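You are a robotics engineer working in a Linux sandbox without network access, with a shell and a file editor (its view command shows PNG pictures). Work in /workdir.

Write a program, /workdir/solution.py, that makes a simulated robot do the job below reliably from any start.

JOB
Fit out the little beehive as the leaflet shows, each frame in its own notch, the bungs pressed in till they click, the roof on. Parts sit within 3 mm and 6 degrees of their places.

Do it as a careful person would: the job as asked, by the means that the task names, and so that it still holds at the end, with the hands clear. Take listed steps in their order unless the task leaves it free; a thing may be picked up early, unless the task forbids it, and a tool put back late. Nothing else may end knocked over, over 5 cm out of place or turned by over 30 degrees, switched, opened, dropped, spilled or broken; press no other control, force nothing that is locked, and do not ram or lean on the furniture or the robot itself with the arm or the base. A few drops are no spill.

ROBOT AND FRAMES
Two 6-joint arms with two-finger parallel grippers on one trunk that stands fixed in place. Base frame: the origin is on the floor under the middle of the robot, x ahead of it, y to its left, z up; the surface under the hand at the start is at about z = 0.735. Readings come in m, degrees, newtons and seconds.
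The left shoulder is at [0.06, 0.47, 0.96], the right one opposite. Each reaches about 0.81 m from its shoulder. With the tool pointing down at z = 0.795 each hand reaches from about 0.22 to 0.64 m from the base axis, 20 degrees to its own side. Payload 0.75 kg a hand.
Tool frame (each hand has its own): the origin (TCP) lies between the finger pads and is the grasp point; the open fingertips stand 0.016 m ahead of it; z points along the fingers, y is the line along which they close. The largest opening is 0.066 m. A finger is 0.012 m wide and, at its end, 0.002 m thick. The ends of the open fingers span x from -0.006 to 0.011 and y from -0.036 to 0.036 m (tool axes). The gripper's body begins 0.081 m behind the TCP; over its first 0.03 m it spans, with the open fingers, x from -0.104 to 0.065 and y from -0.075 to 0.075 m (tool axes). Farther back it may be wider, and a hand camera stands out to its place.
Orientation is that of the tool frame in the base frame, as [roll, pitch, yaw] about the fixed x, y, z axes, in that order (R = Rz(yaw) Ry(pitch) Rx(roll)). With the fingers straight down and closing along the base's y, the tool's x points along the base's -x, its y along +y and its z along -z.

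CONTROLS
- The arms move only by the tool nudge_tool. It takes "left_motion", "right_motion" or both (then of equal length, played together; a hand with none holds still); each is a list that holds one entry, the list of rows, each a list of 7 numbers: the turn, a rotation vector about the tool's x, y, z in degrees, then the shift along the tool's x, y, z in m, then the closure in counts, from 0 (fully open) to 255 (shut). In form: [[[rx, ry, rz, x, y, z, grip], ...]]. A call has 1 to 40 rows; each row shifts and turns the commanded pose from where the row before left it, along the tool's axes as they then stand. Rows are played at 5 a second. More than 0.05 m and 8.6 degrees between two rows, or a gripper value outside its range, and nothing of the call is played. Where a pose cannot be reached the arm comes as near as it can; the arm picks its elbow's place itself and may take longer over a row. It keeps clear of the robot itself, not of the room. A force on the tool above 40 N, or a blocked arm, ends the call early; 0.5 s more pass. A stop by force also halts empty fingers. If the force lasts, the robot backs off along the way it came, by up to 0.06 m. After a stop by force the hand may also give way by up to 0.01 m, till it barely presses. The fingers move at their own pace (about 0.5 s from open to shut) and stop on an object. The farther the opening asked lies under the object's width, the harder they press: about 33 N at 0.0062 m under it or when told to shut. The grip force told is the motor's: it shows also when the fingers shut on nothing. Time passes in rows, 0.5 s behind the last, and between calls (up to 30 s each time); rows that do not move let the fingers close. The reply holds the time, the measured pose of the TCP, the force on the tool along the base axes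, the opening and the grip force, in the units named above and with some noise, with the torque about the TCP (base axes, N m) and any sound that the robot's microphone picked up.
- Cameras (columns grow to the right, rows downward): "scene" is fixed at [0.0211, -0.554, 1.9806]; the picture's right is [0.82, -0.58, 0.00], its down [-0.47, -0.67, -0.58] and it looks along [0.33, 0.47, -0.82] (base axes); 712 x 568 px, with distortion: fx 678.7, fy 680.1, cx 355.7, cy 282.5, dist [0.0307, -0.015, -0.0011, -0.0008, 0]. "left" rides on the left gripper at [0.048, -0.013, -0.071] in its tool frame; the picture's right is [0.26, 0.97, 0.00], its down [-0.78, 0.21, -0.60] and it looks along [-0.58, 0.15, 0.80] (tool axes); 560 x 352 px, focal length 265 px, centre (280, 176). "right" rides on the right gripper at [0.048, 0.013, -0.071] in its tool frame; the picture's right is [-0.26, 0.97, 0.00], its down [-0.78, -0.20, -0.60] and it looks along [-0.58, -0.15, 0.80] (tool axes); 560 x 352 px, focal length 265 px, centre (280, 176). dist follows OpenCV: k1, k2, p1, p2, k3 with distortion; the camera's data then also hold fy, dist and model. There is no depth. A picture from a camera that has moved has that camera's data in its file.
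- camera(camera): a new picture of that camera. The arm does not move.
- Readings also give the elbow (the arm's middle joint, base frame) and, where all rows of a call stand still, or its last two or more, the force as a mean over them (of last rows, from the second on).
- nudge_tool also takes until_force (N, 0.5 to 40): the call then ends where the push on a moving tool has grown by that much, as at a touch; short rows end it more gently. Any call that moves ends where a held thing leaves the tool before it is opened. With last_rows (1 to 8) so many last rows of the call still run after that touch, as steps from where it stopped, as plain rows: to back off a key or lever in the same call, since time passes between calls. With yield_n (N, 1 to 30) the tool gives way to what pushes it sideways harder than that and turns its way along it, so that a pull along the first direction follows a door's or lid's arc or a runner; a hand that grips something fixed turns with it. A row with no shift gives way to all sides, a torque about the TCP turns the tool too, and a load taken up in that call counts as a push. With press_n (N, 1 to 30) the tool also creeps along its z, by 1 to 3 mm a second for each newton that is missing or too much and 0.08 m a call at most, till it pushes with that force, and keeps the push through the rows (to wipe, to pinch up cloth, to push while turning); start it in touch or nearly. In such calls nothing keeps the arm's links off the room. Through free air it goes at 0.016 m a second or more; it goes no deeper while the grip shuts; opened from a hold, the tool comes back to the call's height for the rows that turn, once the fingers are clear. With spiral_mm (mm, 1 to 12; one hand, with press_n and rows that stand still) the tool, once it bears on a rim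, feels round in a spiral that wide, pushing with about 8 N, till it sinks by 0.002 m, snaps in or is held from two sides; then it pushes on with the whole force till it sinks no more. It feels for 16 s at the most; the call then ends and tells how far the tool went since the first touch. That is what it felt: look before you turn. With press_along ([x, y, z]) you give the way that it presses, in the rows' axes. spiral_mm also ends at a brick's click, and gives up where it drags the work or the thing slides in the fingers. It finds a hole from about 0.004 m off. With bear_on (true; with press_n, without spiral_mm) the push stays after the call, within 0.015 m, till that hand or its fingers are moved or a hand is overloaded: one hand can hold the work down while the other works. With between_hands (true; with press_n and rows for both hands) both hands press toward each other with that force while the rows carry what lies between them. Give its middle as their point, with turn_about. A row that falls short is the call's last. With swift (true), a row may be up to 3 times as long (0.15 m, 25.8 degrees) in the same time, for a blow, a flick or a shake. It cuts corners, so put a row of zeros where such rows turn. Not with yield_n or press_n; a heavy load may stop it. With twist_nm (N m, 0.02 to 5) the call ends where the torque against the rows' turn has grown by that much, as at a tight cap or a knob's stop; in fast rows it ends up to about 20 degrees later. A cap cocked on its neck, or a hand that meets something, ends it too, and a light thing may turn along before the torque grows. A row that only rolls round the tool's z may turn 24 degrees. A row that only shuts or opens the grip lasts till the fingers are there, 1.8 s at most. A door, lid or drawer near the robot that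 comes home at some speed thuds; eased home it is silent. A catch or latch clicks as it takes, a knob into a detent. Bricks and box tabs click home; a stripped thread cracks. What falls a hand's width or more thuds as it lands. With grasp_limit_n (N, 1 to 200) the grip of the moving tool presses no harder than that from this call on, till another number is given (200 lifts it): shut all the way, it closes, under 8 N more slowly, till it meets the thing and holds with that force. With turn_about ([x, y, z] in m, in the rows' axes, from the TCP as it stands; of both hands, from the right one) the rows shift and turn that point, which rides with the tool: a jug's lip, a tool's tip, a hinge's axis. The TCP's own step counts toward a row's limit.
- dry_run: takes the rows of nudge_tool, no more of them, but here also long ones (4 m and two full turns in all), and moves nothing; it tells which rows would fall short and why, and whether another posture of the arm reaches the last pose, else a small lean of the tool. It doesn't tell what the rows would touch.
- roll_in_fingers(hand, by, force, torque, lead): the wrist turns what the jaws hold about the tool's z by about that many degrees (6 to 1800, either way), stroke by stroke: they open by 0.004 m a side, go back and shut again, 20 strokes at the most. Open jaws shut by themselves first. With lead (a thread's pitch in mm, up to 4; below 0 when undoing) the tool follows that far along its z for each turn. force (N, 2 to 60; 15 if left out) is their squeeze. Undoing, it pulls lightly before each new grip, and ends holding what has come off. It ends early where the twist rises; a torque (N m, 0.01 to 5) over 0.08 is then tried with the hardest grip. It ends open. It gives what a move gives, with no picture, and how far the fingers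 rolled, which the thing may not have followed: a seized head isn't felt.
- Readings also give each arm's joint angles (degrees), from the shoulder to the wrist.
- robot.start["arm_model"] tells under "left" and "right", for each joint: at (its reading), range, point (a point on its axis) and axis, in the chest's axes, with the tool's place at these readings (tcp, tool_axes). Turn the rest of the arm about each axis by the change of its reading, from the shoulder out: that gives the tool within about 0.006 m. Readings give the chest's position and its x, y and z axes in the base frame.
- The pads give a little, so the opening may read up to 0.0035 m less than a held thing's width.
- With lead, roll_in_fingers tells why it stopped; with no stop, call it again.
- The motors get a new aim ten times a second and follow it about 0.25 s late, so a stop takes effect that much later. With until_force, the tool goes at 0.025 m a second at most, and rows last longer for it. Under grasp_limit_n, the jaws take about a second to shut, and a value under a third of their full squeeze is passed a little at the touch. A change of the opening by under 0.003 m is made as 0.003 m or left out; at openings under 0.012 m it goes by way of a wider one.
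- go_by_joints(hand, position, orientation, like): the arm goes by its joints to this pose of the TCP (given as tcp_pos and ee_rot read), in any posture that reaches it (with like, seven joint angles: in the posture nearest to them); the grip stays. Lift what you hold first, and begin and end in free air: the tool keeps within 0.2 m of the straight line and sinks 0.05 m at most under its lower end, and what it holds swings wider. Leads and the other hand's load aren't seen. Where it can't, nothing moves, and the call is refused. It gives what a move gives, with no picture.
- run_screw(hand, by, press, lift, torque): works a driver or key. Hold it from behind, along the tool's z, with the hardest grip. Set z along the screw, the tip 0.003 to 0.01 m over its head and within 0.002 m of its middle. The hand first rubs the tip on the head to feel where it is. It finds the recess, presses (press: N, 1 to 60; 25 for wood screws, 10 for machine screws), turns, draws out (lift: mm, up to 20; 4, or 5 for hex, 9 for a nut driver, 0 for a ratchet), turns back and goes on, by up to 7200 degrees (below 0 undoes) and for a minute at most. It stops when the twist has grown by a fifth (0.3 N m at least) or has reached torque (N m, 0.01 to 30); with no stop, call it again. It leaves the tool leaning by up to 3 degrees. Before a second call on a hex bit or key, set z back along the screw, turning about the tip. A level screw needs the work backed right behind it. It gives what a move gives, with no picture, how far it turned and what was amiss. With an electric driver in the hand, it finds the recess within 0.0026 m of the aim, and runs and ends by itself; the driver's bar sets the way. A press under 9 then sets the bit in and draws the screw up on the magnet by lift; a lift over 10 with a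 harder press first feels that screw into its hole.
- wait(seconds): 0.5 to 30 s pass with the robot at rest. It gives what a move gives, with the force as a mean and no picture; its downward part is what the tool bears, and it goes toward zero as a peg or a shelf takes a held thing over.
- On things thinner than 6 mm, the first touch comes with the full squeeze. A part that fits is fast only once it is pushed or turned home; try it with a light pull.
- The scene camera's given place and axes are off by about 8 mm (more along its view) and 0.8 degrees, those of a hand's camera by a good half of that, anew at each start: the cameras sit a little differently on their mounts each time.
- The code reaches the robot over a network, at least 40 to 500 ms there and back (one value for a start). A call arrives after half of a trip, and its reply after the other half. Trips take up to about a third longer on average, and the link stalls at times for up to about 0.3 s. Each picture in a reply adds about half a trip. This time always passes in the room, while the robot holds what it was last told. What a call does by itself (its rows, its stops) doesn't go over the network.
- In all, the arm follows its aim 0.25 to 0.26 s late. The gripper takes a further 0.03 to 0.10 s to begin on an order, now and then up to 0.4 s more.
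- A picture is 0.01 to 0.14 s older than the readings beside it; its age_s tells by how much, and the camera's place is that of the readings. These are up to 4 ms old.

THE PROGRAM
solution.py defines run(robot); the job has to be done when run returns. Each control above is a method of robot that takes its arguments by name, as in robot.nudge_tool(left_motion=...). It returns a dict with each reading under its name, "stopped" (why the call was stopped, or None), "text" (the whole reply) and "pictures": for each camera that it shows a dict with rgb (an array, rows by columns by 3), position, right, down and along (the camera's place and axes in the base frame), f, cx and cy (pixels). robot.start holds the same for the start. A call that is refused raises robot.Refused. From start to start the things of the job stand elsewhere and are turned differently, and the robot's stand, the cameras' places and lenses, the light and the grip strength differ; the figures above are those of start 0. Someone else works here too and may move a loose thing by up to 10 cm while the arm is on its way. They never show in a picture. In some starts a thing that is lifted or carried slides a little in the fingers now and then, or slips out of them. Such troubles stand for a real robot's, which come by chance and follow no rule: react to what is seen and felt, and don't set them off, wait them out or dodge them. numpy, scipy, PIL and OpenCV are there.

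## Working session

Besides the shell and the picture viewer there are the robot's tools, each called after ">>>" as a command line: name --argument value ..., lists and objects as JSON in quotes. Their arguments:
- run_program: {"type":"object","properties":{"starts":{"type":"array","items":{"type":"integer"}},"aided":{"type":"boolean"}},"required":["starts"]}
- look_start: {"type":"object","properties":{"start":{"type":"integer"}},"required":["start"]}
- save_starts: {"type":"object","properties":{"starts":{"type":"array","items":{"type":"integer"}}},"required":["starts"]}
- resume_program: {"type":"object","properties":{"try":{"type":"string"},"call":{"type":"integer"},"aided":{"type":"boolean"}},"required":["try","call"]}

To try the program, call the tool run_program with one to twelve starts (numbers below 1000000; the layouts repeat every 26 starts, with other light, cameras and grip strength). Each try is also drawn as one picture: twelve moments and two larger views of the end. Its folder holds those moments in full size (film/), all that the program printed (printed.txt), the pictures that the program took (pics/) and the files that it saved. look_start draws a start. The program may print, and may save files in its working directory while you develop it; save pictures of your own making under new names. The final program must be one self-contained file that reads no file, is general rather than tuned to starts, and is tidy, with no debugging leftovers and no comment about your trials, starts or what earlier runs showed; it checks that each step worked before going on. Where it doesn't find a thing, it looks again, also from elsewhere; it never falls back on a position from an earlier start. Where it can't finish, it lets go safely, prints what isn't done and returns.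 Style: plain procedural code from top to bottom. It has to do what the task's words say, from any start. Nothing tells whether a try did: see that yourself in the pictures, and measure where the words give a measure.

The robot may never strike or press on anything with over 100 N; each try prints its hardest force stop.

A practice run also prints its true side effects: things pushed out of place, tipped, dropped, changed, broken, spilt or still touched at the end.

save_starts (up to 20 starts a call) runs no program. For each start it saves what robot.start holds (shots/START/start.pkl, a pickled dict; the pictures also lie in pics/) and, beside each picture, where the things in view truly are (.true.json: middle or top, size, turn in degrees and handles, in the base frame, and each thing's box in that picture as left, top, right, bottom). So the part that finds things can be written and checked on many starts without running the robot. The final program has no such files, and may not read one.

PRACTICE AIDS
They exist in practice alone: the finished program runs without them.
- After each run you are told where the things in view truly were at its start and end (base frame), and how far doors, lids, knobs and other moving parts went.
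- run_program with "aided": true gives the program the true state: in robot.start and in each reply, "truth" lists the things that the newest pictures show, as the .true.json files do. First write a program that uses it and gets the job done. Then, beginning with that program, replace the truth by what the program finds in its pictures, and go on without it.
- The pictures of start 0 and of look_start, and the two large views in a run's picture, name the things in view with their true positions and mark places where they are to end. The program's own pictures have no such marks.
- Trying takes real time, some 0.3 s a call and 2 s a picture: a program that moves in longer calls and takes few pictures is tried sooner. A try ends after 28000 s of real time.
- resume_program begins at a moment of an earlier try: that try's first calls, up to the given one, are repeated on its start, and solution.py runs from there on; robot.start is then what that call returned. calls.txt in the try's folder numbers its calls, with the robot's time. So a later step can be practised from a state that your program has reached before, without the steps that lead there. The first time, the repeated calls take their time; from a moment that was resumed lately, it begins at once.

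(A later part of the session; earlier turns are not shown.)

```bash
cd /workdir && cat src/e_space.py src/f_look.py
```

```text
# ---------------------------------------------------------------- keeping clear of the room

things = {}
FINGER_POINTS = np.vstack([surface_points(finger_solids(0)[:1], 7), surface_points(finger_solids(0)[1:3], 16)])
BODY_POINTS = surface_points(HAND_BODY, 22)


class Trouble(Exception):
    """A step that did not work out."""


def put_thing(name, kind, T):
    things[name] = dict(things.get(name, {}), kind=kind, pose=T)


def model_of(name):
    return MODELS[things[name]['kind']]


def standing(*but):
    """The things whose place is known and that no hand holds."""
    held = [arm['held'] for arm in arms.values()]
    return [name for name, thing in things.items() if thing['pose'] is not None and name not in held and name not in but]


def hand_points(width):
    """Points on the hand, and the room to leave around each."""
    finger = FINGER_POINTS + Y * width / 2
    points = np.vstack([finger, finger * [1, -1, 1], BODY_POINTS])
    return points, np.clip(-0.06 * points[:, 2], 0, 0.005)


def distance_to(model, points, far):
    """How far points in the model's frame lie outside the boxes round its solids, up to far."""
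    boxes, points = model['boxes'].astype(np.float32), points.astype(np.float32)
    distance = np.maximum(boxes[:, 0].min(0) - points, points - boxes[:, 1].max(0)).max(-1)
    x, y, z = points[distance < far].T.copy()
    least = np.full(len(x), far, np.float32)
    for (x0, y0, z0), (x1, y1, z1) in boxes:
        least = np.minimum(least, np.maximum.reduce([x0 - x, x - x1, y0 - y, y - y1, z0 - z, z - z1]))
    distance[distance < far] = least
    return np.minimum(distance, far)


def room_around(points, pad, but=(), far=0.05):
    """For sets of points (sets, points, 3): the least distance of each set to the standing things, up to far."""
    room = np.full(len(points), far)
    low, high = points.min(1), points.max(1)
    for name in standing(*but):
        model, T = model_of(name), things[name]['pose']
        corners = apply(T, box(*np.c_[model['boxes'][:, 0].min(0), model['boxes'][:, 1].max(0)].ravel()))
        near = np.maximum(corners.min(0) - high, low - corners.max(0)).max(1) < far + np.max(pad)
        if near.any():
            distance = distance_to(model, apply(inverse(T), points[near]), far + np.max(pad)) - pad
            room[near] = np.minimum(room[near], distance.min(1))
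    return room


def arm_points(hand, q, width=None, load=None):
    """Points on the forearm, the hand and what it carries (kind, pose in the tool), with the room to leave around each."""
    arm = arms[hand]
    points, pad = hand_points(arm['grip'] if width is None else width)
    if load is None and arm['held']:
        load = things[arm['held']]['kind'], things[arm['held']]['in tool']
    if load:
        carried = apply(load[1], MODELS[load[0]]['points'][::5])
        points, pad = np.vstack([points, carried]), np.r_[pad, np.zeros(len(carried))]
    elbow, wrist, _ = linkage(hand, q + arm['offsets'])
    forearm = apply(arm['base'], elbow[:, None] + np.linspace(0, 1, 8)[:, None] * (wrist - elbow)[:, None])
    return np.concatenate([apply(tool_pose(hand, q), points), forearm], 1), np.r_[pad, np.full(8, 0.045)]


def clearance(hand, q, width=None, load=None, but=()):
    """The least distance to the room and to the other arm, for each of many sets of joint angles."""
    points, pad = arm_points(hand, q, width, load)
    other, other_pad = arm_points(OTHER[hand], arms[OTHER[hand]]['q'][None])
    gap = KDTree(other[0]).query(points[:, ::-3], distance_upper_bound=0.15)
    gap = gap[0] - np.r_[other_pad, 0][gap[1]] - pad[::-3] - 0.03
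    return np.minimum(room_around(points, pad, but), gap.min(1))


def raised(hand, q, height):
    """Joint angles with the hand so much higher, and drawn in as far as that takes."""
    T = shift(Z * height) @ tool_pose(hand, q)
    out = T[:3, 3] - TOOL * T[:3, 2] - apply(arms[hand]['base'], [shoulder(hand)])[0]
    T[:2, 3] += out[:2] * min(0, np.sqrt(max(0.58 ** 2 - out[2] ** 2, 0.01)) / np.hypot(*out[:2]) - 1)
    higher = joints_for(hand, T)
    if joint_room(higher) < 0 or np.abs(higher - q)[3:].max() > 60:
        higher[3:] = q[3:]
    return np.clip(higher, LOWEST, HIGHEST)


def way_is_clear(hand, stations, margin):
    q = np.vstack([stations[0], *(eased(a, b, hand) for a, b in zip(stations, stations[1:]))])
    q = np.vstack([np.stack([q[:-1], (q[:-1] + q[1:]) / 2], 1).reshape(-1, 6), q[-1]])
    gone = np.r_[0, np.cumsum(np.linalg.norm(np.diff(tool_pose(hand, q)[:, :3, 3], axis=0), axis=1))]
    room = clearance(hand, q)
    needed = np.minimum(np.minimum(room[0] + 0.1 * gone, room[-1] + 0.1 * (gone[-1] - gone)), margin)
    return (room > needed - 0.002).all()


def travel(robot, hand, goal):
    """Takes the arm to these joint angles through free air."""
    start = arms[hand]['q']
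    heights = sorted(itertools.product((0, 0.04, 0.09, 0.15, 0.22), repeat=2), key=sum)
    ways = [[start, *(raised(hand, q, up) for q, up in zip((start, goal), ups) if up), goal] for ups in heights]
    for _ in range(60):
        first, last = (raised(hand, q, random.uniform(0.02, 0.2)) for q in (start, goal))
        middle = (first + last) / 2 + random.normal(size=6) * [12, 10, 15, 25, 20, 25] - [0, 15, -10, 0, 0, 0]
        ways.append([start, first, np.clip(middle, LOWEST, HIGHEST), last, goal])
    way = next((way for margin in (0.025, 0.008) for way in ways if way_is_clear(hand, way, margin)), None)
    if way is None:
        raise Trouble('the %s arm finds no free way' % hand)
    if not follow(robot, hand, np.vstack([eased(a, b, hand) for a, b in zip(way, way[1:])])):
        raise Trouble('the %s arm was stopped on its way' % hand)


def park(robot, hand):
    resting = np.array([-60, -25, 112, 0, 90, 0])
    if np.abs(arms[hand]['q'] - resting).max() > 5:
        travel(robot, hand, resting)


# ---------------------------------------------------------------- looking, and calibrating on the hive

BOARD_TOP, BOARD_THICKNESS = 0.744, 0.009
FAULTS = np.r_[1, 1, 1, 3, 2, 3, spread([18, 18, 6], 0.7), spread(1.5, 0.3)]
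scene = {}


def photograph(robot, camera):
    picture = develop(robot.camera(camera=camera)['pictures'][camera])
    if camera in arms:
        arm = arms[camera]
        note_pose(camera, inverse(arm['given_camera'] @ picture['view']))
        picture.update(q=arm['q'], width=arm['width'])
        place_picture(picture, camera)
    else:
        picture['view'] = scene.get('view', picture['view'])
    for hand, arm in arms.items():
        if hand != camera and (arm['held'] or camera == 'scene'):
            picture['hidden'] |= mask_of(picture, finger_solids(arm['width']) + HAND_BODY, tool_pose(hand))
    return picture


def place_picture(picture, hand):
    tool = tool_pose(hand, picture['q'])
    picture['view'] = inverse(tool @ arms[hand]['camera'])
    picture['hidden'] = mask_of(picture, finger_solids(picture['width']), tool)


def screens(*but):
    """What may stand in the way of a look."""
    held = [(model_of(arm['held']), tool_pose(hand) @ things[arm['held']]['in tool'])
            for hand, arm in arms.items() if arm['held'] not in (None, *but)]
    return held + [(model_of(name), things[name]['pose']) for name in standing('table', 'board', 'stand', 'clutter', *but)]


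def viewpoints(hand, target, distances, elevations, count=2500):
    """Joint angles from which the hand's camera looks past the fingers at the target."""
    azimuth, roll = random.uniform(-180, 180, (2, count))
    sight = turn(2, azimuth) @ turn(1, 90 + random.uniform(*elevations, count)) @ turn(2, roll)
    camera = pose(sight @ turn(0, -17), target - sight[:, :, 2] * random.uniform(*distances, (count, 1)))
    q = joints_for(hand, camera @ inverse(arms[hand]['camera']))
    return q[(joint_room(q) > 8) & (np.abs(q[:, 3]) < 110)]


def sets_level(T, height):
    return pose(turn(2, np.degrees(np.arctan2(T[1, 0] - T[0, 1], T[0, 0] + T[1, 1]))), [T[0, 3], T[1, 3], height])


def find_hive(robot):
    """Finds the hive in the scene camera's picture. From here on, all places are reckoned from it."""
    for _ in range(3):
        picture = photograph(robot, 'scene')
        x, y, yaw = (v.ravel() for v in np.meshgrid(np.arange(0.4, 0.7, 0.007), np.arange(-0.3, 0.3, 0.007), np.arange(-16, 17, 4)))
        poses = pose(turn(2, yaw), np.c_[x, y, np.full(len(x), BOARD_TOP)])
        scores = rough_scores(picture, MODELS['hive'], poses, shown(picture, MODELS['hive'], poses[len(poses) // 2]), 2)
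        fits = []
        for start in poses[np.argsort(-scores)[:12]]:
            doubt = covariance([10, 10, 1], [0.2, 0.2, 3]) + covariance(8, 0.6, inverse(picture['view'] @ start))
            fits.append((refine([(picture, MODELS['hive'], ())], start, start, doubt, (5, 4, 3, 2, 2)), start, doubt))
        fit, start, doubt = max(fits, key=lambda one: one[0]['score'])
        if fit['score'] > 0.4:
            break
    else:
        raise Trouble('the hive was not found')
    views = [(picture, MODELS['hive'], ()), (picture, MODELS['board'], [(MODELS['hive'], fit['pose'])])]
    seen = refine(views, fit['pose'], start, doubt, (5, 4, 3, 2, 2))['pose']
    hive = sets_level(seen, BOARD_TOP)
    scene['view'] = picture['view'] = picture['view'] @ seen @ inverse(hive)
    for name in ('hive', 'board', 'table', 'clutter'):
        put_thing(name, name, hive)
    put_thing('leaflet', 'leaflet', hive @ pose(turn(1, 32), [0.17, 0, -BOARD_THICKNESS]))
    return picture


def calibrate_camera(hand, pictures):
    """Finds the camera's true place on the hand from the outlines of the fingers."""
    views, given = [], arms[hand]['given_camera']
    for picture in pictures:
        model = build_model(finger_solids(picture['width']), gap=0.5)
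        tips = (model['stuff'] == 'wedge') & (model['points'][:, 2] > -0.036)
        model.update({key: value[tips] for key, value in model.items() if len(value) == len(tips)}, smooth=tips[tips])
        views.append((dict(picture, view=np.eye(4), hidden=np.zeros_like(picture['hidden'])), model, ()))
    fit = search(views, inverse(given), covariance(3.5, 0.3, given), 6000, 8)
    arms[hand]['camera'] = inverse(fit['pose'])
    return fit['score'] > 0.6


def hive_in_camera(hand, q, faults):
    """Gives the arm these faults, in units of their usual size; returns where its camera would see the hive."""
    arm, values = arms[hand], faults * FAULTS
    arm.update(offsets=values[:6], base=shift(shoulder(hand)) @ as_pose(values[6:12]) @ shift(-shoulder(hand)),
               flange=as_pose(values[12:]))
    return inverse(tool_pose(hand, q) @ arm['camera']) @ things['hive']['pose']


def fit_faults(hand, sightings):
    """The arm's faults that explain the sightings of the hive best, their covariance, and each sighting's misfit."""
    faults = np.zeros(len(FAULTS))
    for round_ in range(7):
        information, pull, misfits = np.eye(len(faults)), -faults, []
        for q, seen, doubt in sightings:
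            jacobian = derivative(lambda values: hive_in_camera(hand, q, values), faults)
            miss, weight = as_step(inverse(hive_in_camera(hand, q, faults)) @ seen), np.linalg.inv(doubt)
            misfits.append(miss @ weight @ miss)
            weight = weight / (1 + misfits[-1] / 20 * (round_ > 2))
            information, pull = information + jacobian.T @ weight @ jacobian, pull + jacobian.T @ weight @ miss
        faults = faults + np.linalg.solve(information, pull)
    return faults, np.linalg.inv(information), np.array(misfits)


def telling_views(hand, count):
    """Views of the hive that together tell most about the arm's faults, in a handy order."""
    candidates = viewpoints(hand, apply(things['hive']['pose'], [[-0.02, 0, 0.08]])[0], (0.2, 0.3), (35, 80))
    candidates = candidates[clearance(hand, candidates, OPEN) > 0.04][:60]
    rows = [derivative(lambda values: hive_in_camera(hand, q, values), np.zeros(len(FAULTS))) / spread(0.4, 0.15)[:, None]
            for q in candidates]
    hive_in_camera(hand, arms[hand]['q'], np.zeros(len(FAULTS)))
    information, chosen = np.eye(len(FAULTS)), []
    for _ in range(count):
        chosen.append(np.argmax([np.linalg.slogdet(information + row.T @ row)[1] for row in rows]))
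        information = information + rows[chosen[-1]].T @ rows[chosen[-1]]
    return sorted(candidates[chosen], key=lambda q: q[5])


def calibrate_arm(robot, hand):
    """Looks at the hive from several sides and works out how the arm and its camera differ from their readings."""
    pictures = []
    for count in (6, 4, 4):
        for q, width in zip(telling_views(hand, count), (OPEN, 0.045, 0.025, 0.035, 0.055, OPEN)):
            arms[hand]['grip'] = width
            travel(robot, hand, q)
            pictures.append(photograph(robot, hand))
        arms[hand]['grip'] = OPEN
        if not calibrate_camera(hand, pictures):
            continue
        sightings, (faults, doubt, misfits) = [], fit_faults(hand, [])
        for picture in pictures + pictures[:2]:
            jacobian = derivative(lambda values: hive_in_camera(hand, picture['q'], values), faults)
            noise = covariance(0.2, 0.04, inverse(hive_in_camera(hand, picture['q'], faults)))
            place_picture(picture, hand)
            if not any(q is picture['q'] for q, _, _ in sightings):
                fit = search([(picture, MODELS['hive'], ())], things['hive']['pose'], jacobian @ doubt @ jacobian.T + 25 * noise, 8000)
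                if fit['score'] > 0.55:
                    sightings.append((picture['q'], picture['view'] @ fit['pose'], fit['doubt'] + noise))
                    faults, doubt, misfits = fit_faults(hand, sightings)
        hive_in_camera(hand, arms[hand]['q'], faults)
        note('misfits', hand, misfits)  #D
        if (misfits < 30).sum() >= 5:
            arms[hand]['open view'] = pictures[0]
            return put_thing('stand', 'stand', arms[hand]['base'])
    raise Trouble('the %s arm could not be calibrated' % hand)
```

```bash
cd /workdir && cat src/g_find.py
```

```text
# ---------------------------------------------------------------- finding the parts

# Hue, how far it may be off, least and most saturation.
TINTS = {'red': (3, 13, 0.38, 1), 'yellow': (52, 11, 0.25, 1), 'brown': (16, 14, 0.22, 1), 'green': (125, 35, 0.14, 1),
         'teal': (185, 40, 0.05, 1), 'wood': (40, 16, 0.04, 0.7), 'white': (0, 180, 0, 0.14), 'metal': (0, 180, 0, 0.2),
         'black': (0, 180, 0, 0.3)}
FRAMES = ('honey', 'foundation', 'brood')
UPRIGHT, ON_FACE, ON_SIDE, ON_HEAD = np.eye(3), turn(1, 90), turn(0, 90), turn(0, 180)
# The ways in which a part can lie, each with the turn about the upright after which it looks the same.
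RESTS = {'block': [(UPRIGHT, 180), (ON_FACE, 360), (ON_SIDE, 360), (ON_HEAD, 180)],
         'landing': [(UPRIGHT, 360), (turn(1, 158), 360), (turn(1, -90), 360), (ON_FACE, 360)],
         'bung': [(UPRIGHT, 1), (ON_FACE, 360), (ON_HEAD, 1)],
         'crown': [(UPRIGHT, 180)], 'roof': [(UPRIGHT, 180)],
         **{kind: [(UPRIGHT, 180), (ON_SIDE, 360)] for kind in (*FRAMES, 'excluder', 'feeder')}}


def corners_of(kind):
    return np.vstack([corners for _, corners in SOLIDS[kind]]) / 1000


def middle_of(kind):
    return (corners_of(kind).min(0) + corners_of(kind).max(0)) / 2


def resting(kind, R, spots):
    """Poses of a part that is turned by R and lies with its middle over these spots of the ground."""
    offset = -R @ middle_of(kind)
    offset[2] = -(corners_of(kind) @ R[2]).min()
    return pose(R, spots + offset)


def ground(places, *but):
    """The highest points of the standing things over these places."""
    spots, eye = np.c_[places[:, :2], np.full(len(places), 0.6)], np.array([0.5, 0, 60])
    shares = [free_share(model_of(name), apply(inverse(things[name]['pose']), [eye])[0], apply(inverse(things[name]['pose']), spots))
              for name in standing('clutter', *but)]
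    return np.c_[places[:, :2], 60 - 59.4 * np.min(shares, 0)]


def spots_around(centre, reach, gap, *but):
    """Spots of the ground within both arms' field."""
    x, y = np.meshgrid(np.arange(0.19, 0.78, gap), np.arange(-0.64, 0.64, gap))
    near = np.hypot(x - centre[0], y - centre[1]) < reach
    spots = ground(np.c_[x[near], y[near]], *but)
    return spots[spots[:, 2] < BOARD_TOP + 0.15]


def in_sight(picture, points):
    local = apply(picture['view'], points)
    return (local[..., 2] > 0.02) & ~pixel_values(picture['hidden'], project(picture, local), True)


def tinted(picture, tint, points):
    hue, span, least, most = TINTS[tint]
    values = pixel_values(picture['hsv'], project(picture, apply(picture['view'], points)), -1)
    return (np.abs((values[..., 0] - hue + 180) % 360 - 180) <= span) & (values[..., 1] >= least) & (values[..., 1] <= most)


def tint_share(pictures, kind, T, blinds):
    """How much of the part's first solid shows in its colour."""
    tint, corners = SOLIDS[kind][0]
    points = apply(T, (corners.min(0) + np.ptp(corners, axis=0) * list(itertools.product((0.2, 0.5, 0.8), repeat=3))) / 1000)
    hits = [tinted(picture, tint, points)[in_sight(picture, points) & unscreened(inverse(picture['view'])[:3, 3], points, blinds)]
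            for picture in pictures]
    return sum(map(np.sum, hits)) / max(sum(map(len, hits)), 1)


def guesses(picture, kind, spots, count):
    """Poses of the part over these spots that the picture's colours and edges suggest, with their scores."""
    tint, corners = SOLIDS[kind][0]
    spots, model, found = spots[in_sight(picture, spots + Z * middle_of(kind)[2])], MODELS[kind], []
    for rest, period in RESTS[kind]:
        for yaw in np.arange(0, period, min(15, 0.9 / np.ptp(corners_of(kind), axis=0).max())):
            poses = resting(kind, turn(2, yaw) @ rest, spots)
            poses = poses[tinted(picture, tint, apply(poses, [corners.mean(0) / 1000])[:, 0])]
            if len(poses):
                index = shown(picture, model, poses[len(poses) // 2], in_view=False)
                poses = poses[np.argsort(-rough_scores(picture, model, poses, index[::len(index) // 16 + 1], 3))[:150]]
                found += zip(rough_scores(picture, model, poses, index, 2), poses)
    return distinct(sorted(found, key=lambda one: -one[0])[:600], count)


def distinct(scored, count):
    kept = []
    for score, T in scored:
        if len(kept) < count and all(np.linalg.norm(T[:3, 3] - other[:3, 3]) > 0.012 or np.trace(T[:3, :3].T @ other[:3, :3]) < 2.8
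                                     for _, other in kept):
            kept.append((score, T))
    return kept


def merit(fit):
    return (fit['score'] - 0.3) * fit['count'] - fit['strain'] / 2


def note_fit(name, fit):
    """Notes where a part lies, not sunk into what it lies on."""
    points = apply(fit['pose'], model_of(name)['points'])
    sunk = min(room_around(points[None], 0, standing('table', 'board'))[0], 0)
    over = np.abs(points.mean(0) - things['hive']['pose'][:3, 3])[:2].max() < 0.13
    things[name]['on hive'] = bool(over and points[:, 2].min() > BOARD_TOP + 0.008)
    things[name].update(pose=shift(-sunk * Z) @ fit['pose'], doubt=fit['doubt'], last=fit['pose'][:3, 3], lost=False)


def spot_part(name, pictures, centre, reach):
    """Looks for a part in the pictures, within reach of centre, and tells whether it was found."""
    kind, blinds = things[name]['kind'], screens(name)
    spots = spots_around(centre, reach, 0.006, name)
    starts = sorted((guess for picture in pictures for guess in guesses(picture, kind, spots, 6)), key=lambda one: -one[0])
    fits = []
    for _, T in distinct(starts, 20):
        views = [(picture, MODELS[kind], blinds) for picture in pictures if in_sight(picture, apply(T, corners_of(kind))).any()]
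        level = shift(middle_of(kind)) @ pose(T[:3, :3].T)
        fit = refine(views, T, T, covariance([5, 5, 4], [8, 8, 12], level), (8, 8, 5, 5, 3, 2, 2))
        room = room_around(apply(fit['pose'], MODELS[kind]['points'])[None], 0, (name, 'clutter'))[0]
        if fit['score'] > 0.55 and fit['count'] > 60 and -0.004 < room < 0.005 and tint_share(pictures, kind, fit['pose'], blinds) > 0.35:
            fits.append(fit)
    if fits:
        note_fit(name, max(fits, key=merit))
    note('spot', name, len(pictures), *([max(fits, key=merit)] if fits else ['NOT FOUND']))  #D
    return bool(fits)


def spot_held_frames(pictures):
    """Finds the frames and the excluder that stand in the holders of the parts board."""
    board = things['board']['pose']
    stands = [('honey', 'frame holder', board @ shift([0.078, y, 0])) for y in 0.187 + 0.052 * np.arange(5)]
    stands.append(('excluder', 'excluder holder', board @ shift([-0.1, -0.185, 0])))
    for number, (_, holder, T) in enumerate(stands):
        put_thing('holder %d' % number, holder, T)
    for number, (kind, _, T) in enumerate(stands):
        blinds = screens() + [(MODELS[other], U) for other, _, U in stands if U is not T]
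        if kind in FRAMES:
            kind = max(FRAMES, key=lambda kind: 0.15 if kind == 'foundation' else tint_share(pictures, kind, T, blinds))
        fit = refine([(picture, MODELS[kind], blinds) for picture in pictures], T, T, covariance([2, 2, 1], 1.5), (5, 5, 3, 2, 2))
        names = [name for name, thing in things.items() if thing['kind'] == kind and thing['pose'] is None]
        note('holder', number, kind, fit)  #D
        if names and fit['score'] > 0.5:
            note_fit(names[0], fit)


def free_hand(robot, hand):
    """Gets the other arm out of this one's way."""
    if not arms[OTHER[hand]]['held']:
        park(robot, OTHER[hand])


def seen_from(picture, points, blinds):
    eye = inverse(picture['view'])[:3, 3]
    seen = in_sight(picture, points) & (np.linalg.norm(points - eye, axis=1) < 0.42)
    seen[seen] = unscreened(eye, points[seen], blinds)
    return seen


def look_over(robot, points, pictures, count, distances=(0.24, 0.33)):
    """Adds pictures of those of the points that the pictures so far show least."""
    blinds, views = screens(), []
    for hand in HANDS:
        q = viewpoints(hand, points[random.integers(len(points), size=2500)], distances, (50, 85))
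        q = q[tool_pose(hand, q)[:, 2, 3] > BOARD_TOP + 0.125][:200]
        for one in q[room_around(*arm_points(hand, q, OPEN)) > 0.02][:120]:
            picture = dict(arms[hand]['open view'], view=inverse(tool_pose(hand, one) @ arms[hand]['camera']))
            views.append((hand, one, seen_from(picture, points, blinds)))
    if not views:
        return pictures
    wanted, chosen = 0.3 ** sum((seen_from(picture, points, blinds) for picture in pictures if 'q' in picture), np.zeros(len(points))), []
    for _ in range(count):
        chosen.append(max(views, key=lambda view: view[2] @ wanted * (1 - np.abs(view[1] - arms[view[0]]['q']).sum() / 3000)))
        wanted = wanted * 0.3 ** chosen[-1][2]
    for hand, q, _ in sorted(chosen, key=lambda view: (view[0], view[1][5])):
        free_hand(robot, hand)
        arms[hand]['grip'] = OPEN
        travel(robot, hand, q)
        pictures = pictures + [photograph(robot, hand)]
    return pictures


def missing():
    order = ('roof', 'feeder', 'crown', *FRAMES, 'excluder', 'landing', 'block', 'bung')
    return sorted((name for name, thing in things.items() if thing['pose'] is None), key=lambda name: order.index(things[name]['kind']))


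def survey(robot, picture):
    """Looks over the whole table and finds the parts."""
    centre = things['hive']['pose'][:3, 3] - 0.1 * X
    spots = spots_around(centre, 0.52, 0.03)
    spots = spots[spots[:, 2] < BOARD_TOP + 0.005]
    pictures = look_over(robot, spots + 0.02 * Z, [picture], 8)
    spot_held_frames(pictures)
    for count in (0, 4, 4):
        if missing():
            pictures = look_over(robot, spots + 0.01 * Z, pictures, count)
        for name in missing():
            spot_part(name, pictures, centre, 1)
    del things['clutter']


def look_for(robot, name):
    """Looks for a part anew, near its last place first, and tells whether it was found."""
    centre, pictures = things[name].get('last', things['hive']['pose'][:3, 3]), []
    for reach, count in ((0.14, 2), (0.14, 2), (0.3, 4), (1, 8)):
        spots = spots_around(centre, reach, reach ** 0.5 / 25)
        pictures = look_over(robot, spots + 0.015 * Z, pictures, count)
        if spot_part(name, pictures, centre, reach):
            return True
    return False


def sight(picture, name):
    """Fits a standing thing to one more picture."""
    thing = things[name]
    doubt = thing.get('doubt', 0) + covariance(1.2, 0.8, shift(middle_of(thing['kind'])))
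    return search([(picture, model_of(name), screens(name))], thing['pose'], doubt, 500, 2)


def notice_changes(picture):
    """Forgets the places of the parts that the picture should show but does not, and tells whether there are any."""
    known = len(standing())
    for name in standing():
        if 'last' in things[name] and not things[name]['on hive'] and np.linalg.norm(apply(picture['view'], [things[name]['pose'][:3, 3]])) < 0.4:
            whole = len(shown(picture, model_of(name), things[name]['pose'], in_view=False))
            if len(shown(picture, model_of(name), things[name]['pose'], screens(name))) > max(25, 0.6 * whole):
                if sight(picture, name)['score'] < 0.35:
                    note('GONE', name, sight(picture, name))  #D
                    things[name]['pose'] = None
    return len(standing()) < known


def follow_hive(picture):
    """Notes where the hive has got to if it was pushed, and sets the picture's view right by it."""
    T = things['hive']['pose']
    views, wobble = [(picture, MODELS['hive'], screens('hive'))], covariance(0.8, 0.2, inverse(picture['view'] @ T))
    for mm, degrees, tries in ((2, 1, 500), (50, 12, 40000)):
        push = covariance([mm, mm, 0], [0, 0, degrees])
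        fit = search(views, T, push + wobble, tries)
        note('hive', mm, 'score %.2f n %d' % (fit['score'], fit['count']), inverse(T) @ fit['pose'])  #D
        if fit['count'] < 150:
            return
        if fit['score'] > 0.55:
            moved = T @ as_pose(push @ np.linalg.solve(push + wobble, as_step(inverse(T) @ fit['pose'])))
            if np.abs(apply(moved - T, corners_of('hive'))).max() > 0.0012:
                note('HIVE MOVED', inverse(T) @ moved)  #D
                for name in standing():
                    if name == 'hive' or things[name].get('on hive'):
                        things[name]['pose'] = moved @ inverse(T) @ things[name]['pose']
            picture['view'] = picture['view'] @ fit['pose'] @ inverse(things['hive']['pose'])
            return


def confirm(robot, name):
    """Makes sure of a part's place, and of those of its neighbours."""
    thing = things[name]
    if thing['pose'] is not None:
        points = [apply(things[one]['pose'], model_of(one)['points'] + 4 * model_of(one)['outward'])
                  for one in [name] + ['hive'] * thing['on hive']]
        points = np.vstack([some[::len(some) // 60 + 1] for some in points])
        for picture in look_over(robot, points, [], 1, (0.17, 0.26)):
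            if thing['on hive']:
                follow_hive(picture)
            fit = sight(picture, name)
            note('confirm', name, fit)  #D
            if fit['score'] > 0.5 and fit['strain'] < 30:
                note_fit(name, fit)
                notice_changes(picture)
            else:
                thing['pose'] = None
    for other in missing():
        if other == name or not things[other].get('lost'):
            things[other]['lost'] = not look_for(robot, other)
    if thing['pose'] is None:
        raise Trouble('the %s was not found' % name)
```

```bash
cd /workdir && cat src/h_plan.py
```

```text
# ---------------------------------------------------------------- choosing grasps and ways

PAD = np.array([0.0032, 0, 0.012])
ABOVE = 0.014
ALONG_BAR = range(-36, 37, 6)
# For each kind: the axis that the fingers close along, the width there, and the points for the pads' middle.
GRIPS = {'block': [(1, 26, [-1.5, 0, 1.5], [0], [38]), (1, 50, [0], [0], [20]), (0, 12, [0], [0], [24, 34])],
         'landing': [(1, 36, [-14.5], [0], [14.5, 15.5]), (0, 10, [-14.5], [-8, 0, 8], [14.5, 15.5])],
         'excluder': [(1, 10, ALONG_BAR, [0], [81, 83.5])],
         'feeder': [(1, 14, ALONG_BAR, [0], [80, 81.5])],
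         'crown': [(1, 14, ALONG_BAR, [0], [19, 21, 23])],
         'roof': [(0, 16, [0], ALONG_BAR, [47, 50, 53])],
         'bung': [(1, 28, [0], [0], [15])],
         **{kind: [(1, 18, ALONG_BAR, [0], [76, 78.5])] for kind in FRAMES}}
grasp_lists = {}


def grasps_of(kind):
    """The poses of the tool on a part, with the width held and a cost for holding it off its middle or by its edge."""
    if kind not in grasp_lists:
        lists = []
        for axis, width, *ranges in GRIPS[kind]:
            x, y, z, angle, flip = np.array(list(itertools.product(*ranges, range(0, 360, 5), (0, 180)))).T
            across = (turn(2, 90), np.eye(3), turn(0, 90))[axis]
            G = pose(across @ turn(1, angle) @ turn(2, flip), np.c_[x, y, z] / 1000) @ shift(-PAD)
            fit = (flip == 0) | (kind == 'landing')
            points, pad = hand_points(width / 1000 + 0.004)
            fit[fit] = (distance_to(MODELS[kind], apply(G[fit], points), 0.01) - pad).min(1) > 0.001
            lists.append((G[fit], np.full(fit.sum(), width / 1000), ((x * x + y * y) / 18 ** 2 + (z - z.min()) / 4)[fit]))
        grasp_lists[kind] = [np.concatenate(column) for column in zip(*lists)]
    return grasp_lists[kind]


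def likenesses(kind, gap=15):
    """The turns after which a part looks the same."""
    return pose(turn(2, np.arange(0, 360, {'landing': 360, 'bung': gap}.get(kind, 180))))


def berth(base, T, gates, lead=0.0, drops=(0.0,)):
    """A place for a part on the thing base. On its way in, it passes narrow mouths at the heights gates, and it comes
    from lead in front of the place. It may be let go at the heights drops."""
    return dict(base=base, pose=T, gates=gates, lead=lead, drops=np.array(drops))


def notch(number, kind):
    bar = SOLIDS[kind][0][1][:, 2].min()
    seat = shift(np.array([0, NOTCHES[number][0], 98.9 - bar]) / 1000)
    return berth('hive', seat, (0.117 - seat[2, 3], 0.018), drops=(0, 0.003, 0.006, 0.009, 0.012))


def berth_pose(place):
    return things[place['base']]['pose'] @ place['pose']


def way_out(name):
    """How high a part has to be lifted till it is clear of what surrounds it."""
    heights = np.arange(0.02, 0.125, 0.005)
    room = room_around(apply(shift(Z * heights[:, None]) @ things[name]['pose'], model_of(name)['points'][::3]), 0, (name,))
    return heights[np.argmax(room > 0.006)]


def backed(P):
    """The tool's pose before it comes down to P, and after it has left."""
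    return shift(0.03 * Z - 0.025 * P[..., :3, 2]) @ P


def reach_costs(hand, P, lifted):
    """Joint angles for the tool's poses P, and a cost that is infinite where the way to them is out of reach."""
    q = joints_for(hand, np.stack([P, lifted, backed(P)]))
    room = np.minimum(joint_room(q), q[..., 2] - 26).min(0)
    sight = P[..., 2, :3] @ arms[hand]['camera'][:3, 2]
    cost = 3 * (1 + sight) + 4 / np.maximum(room, 1) + 20 / q[0, ..., 4].clip(1)
    return q[0], np.where((room > 2) & (np.ptp(q, axis=0).max(-1) < 45), cost, np.inf)


def hand_room(name, P, width):
    """The room round the hand, opened so far, while it comes down to each of the tool's poses P."""
    points, pad = hand_points(width)
    room = np.concatenate([room_around(apply(P[first:first + 300], points), pad, (name,), 0.008) for first in range(0, len(P), 300)])
    for higher in (shift(0.012 * Z) @ P, backed(P)):
        room[room > 0] = np.minimum(room[room > 0], room_around(apply(higher[room > 0], points), pad, (name,), 0.008))
    return room


def room_costs(name, P, widths, cost):
    """Adds to the finite costs for want of room."""
    for width in np.unique(widths):
        chosen = np.isfinite(cost) & (widths == width)
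        if chosen.any():
            room = hand_room(name, P[chosen], width)
            cost[chosen] += np.where(room > 0.0005, 0.004 / (room.clip(0) + 0.001), np.inf)
    return cost


def taking(hand, name, T, G, widths, height, roughly=False):
    """For each likeness of the part at T and each grasp: the tool's pose, the joint angles and the cost of taking it."""
    P = (T @ likenesses(things[name]['kind']))[:, None] @ G
    q, cost = reach_costs(hand, P, shift(height * Z) @ P)
    return P, q, cost if roughly else room_costs(name, P, widths + 0.007, cost)


def putting(hand, name, place, G, widths, roughly=False):
    """The same for putting it in a place, with the heights at which it is let go as a further, first axis."""
    T = berth_pose(place)
    P = (T @ likenesses(things[name]['kind']))[:, None] @ G
    lifted = shift((place['gates'][0] + ABOVE) * Z - place['lead'] * T[:3, 0]) @ P
    P = shift(place['drops'][:, None, None, None] * Z) @ P
    q, cost = reach_costs(hand, P, np.broadcast_to(lifted, P.shape))
    cost += place['drops'][:, None, None] / 0.006
    return P, q, cost if roughly else room_costs(name, P, widths + 0.003, cost)


def spare_places(name):
    """Places where a part can wait for a new grip."""
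    kind = things[name]['kind']
    places = []
    if kind in (*FRAMES, 'excluder', 'feeder'):
        places += [notch(number, kind) for number, (_, width) in enumerate(NOTCHES) if width > GRIPS[kind][0][1]]
        places = [place for place in places if room_around(apply(berth_pose(place), model_of(name)['points'])[None], 0, (name, 'hive'))[0] > 0.004]
    if kind not in (*FRAMES, 'excluder'):
        rests = [R for R, _ in RESTS[kind][:2 if kind == 'block' else 1]]
        spots = ground(random.uniform([0.22, -0.4], [0.5, 0.4], (3000, 2)), name)
        R = turn(2, random.uniform(0, 360, len(spots))) @ np.array(rests)[random.integers(len(rests), size=len(spots))]
        poses = np.array([resting(kind, *pair) for pair in zip(R, spots)])
        points = apply(poses, surface_points(SOLIDS[kind], 25))
        level = np.ptp(ground(apply(poses, corners_of(kind)[::3]).reshape(-1, 3), name)[:, 2].reshape(len(poses), -1), axis=1) < 0.001
        free = level & (spots[:, 2] < BOARD_TOP + 0.001) & (room_around(points, 0, (name, 'table', 'board')) > 0.015)
        places += [berth('table', inverse(things['table']['pose']) @ T, (0.0,)) for T in poses[free][:250]]
    return places


def leaning(degrees):
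    """Leans the tool about its pads, toward one finger."""
    return shift(PAD) @ pose(turn(0, degrees)) @ shift(-PAD)


def moves_of(name, home, lean):
    """Moves that bring a part home, or to a place on the way there, each with its cost."""
    T, height = things[name]['pose'], way_out(name)
    G, widths, costs = grasps_of(things[name]['kind'])
    takes = {hand: taking(hand, name, T, G @ leaning(lean), widths, height) for hand in HANDS}

    def best_move(hand, place, roughly=False):
        P, q, cost = takes[hand]
        k = np.flatnonzero(np.isfinite(cost.min(0)))
        _, end_q, end_cost = putting(hand, name, place, G[k], widths[k], roughly)
        total = costs[k] + cost[:, None, k] + end_cost.min(0) + np.abs(q[:, None, k] - end_q[0])[..., 3:].sum(-1) / 200
        if not np.isfinite(total).any():
            return np.inf, None
        like, _, best = np.unravel_index(total.argmin(), total.shape)
        grasp = likenesses(things[name]['kind'])[like] @ G[k[best]]
        return total.min(), dict(hand=hand, grasp=grasp, lean=leaning(lean), width=widths[k[best]], place=place)

    def onward(hand, place, roughly=False):
        k = np.flatnonzero(np.isfinite(ends[hand]))
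        up = place['gates'][0] + ABOVE
        return (ends[hand][k] + taking(hand, name, berth_pose(place), G[k], widths[k], up, roughly)[2]).min(initial=np.inf)

    moves = [best_move(hand, home) for hand in HANDS]
    if min(cost for cost, _ in moves) > 12 and any(np.isfinite(cost).any() for _, _, cost in takes.values()):
        ends = {hand: costs + putting(hand, name, home, G, widths)[2].min((0, 1)) for hand in HANDS}
        places = spare_places(name)
        rough = [min(best_move(hand, place, True)[0] for hand in HANDS) + min(onward(hand, place, True) for hand in HANDS) for place in places]
        for number in np.argsort(rough)[:min(25, np.isfinite(rough).sum())]:
            cost, move = min((best_move(hand, places[number]) for hand in HANDS), key=lambda one: one[0])
            moves.append((cost + min(onward(hand, places[number]) for hand in HANDS), move))
    return moves


def plan_move(name, home):
    """The next move of a part: the hand, its grasp and lean, the width held, and the place to bring it to."""
    for leans in ((0,), (5, -5), (10, -10), (15, -15)):
        cost, move = min((one for lean in leans for one in moves_of(name, home, lean)), key=lambda one: one[0])
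        if np.isfinite(cost):
            note('PLAN', name, move['hand'], cost, leans[0], things[name]['pose'] @ move['grasp'], move['place'] is home)  #D
            return move
    raise Trouble('no grip on the %s leads to its place' % name)


def homes():
    """The parts in the leaflet's order, each with its kind and its place."""
    frames = [('honey', 4), ('foundation', 3), ('brood', 2), ('foundation', 1), ('honey', 0)]
    return [('entrance block', 'block', berth('hive', shift([-0.07255, 0, 0.0218]), (0.018,), lead=0.012)),
            ('landing board', 'landing', berth('hive', shift([-0.105, 0, 0.0118]), (0.013,))),
            *(('frame %d' % (number + 1), kind, notch(number, kind)) for kind, number in frames),
            ('queen excluder', 'excluder', notch(5, 'excluder')), ('feeder', 'feeder', notch(6, 'feeder')),
            ('crown board', 'crown', berth('hive', shift([0, 0, 0.1128]), (0.0045,))),
            ('first bung', 'bung', berth('crown board', shift([0, 0.0695, 0.0036]), (0.007,))),
            ('second bung', 'bung', berth('crown board', shift([0, -0.0695, 0.0036]), (0.007,))),
            ('roof', 'roof', berth('hive', shift([0, 0, 0.1098]), (0.033,)))]
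```

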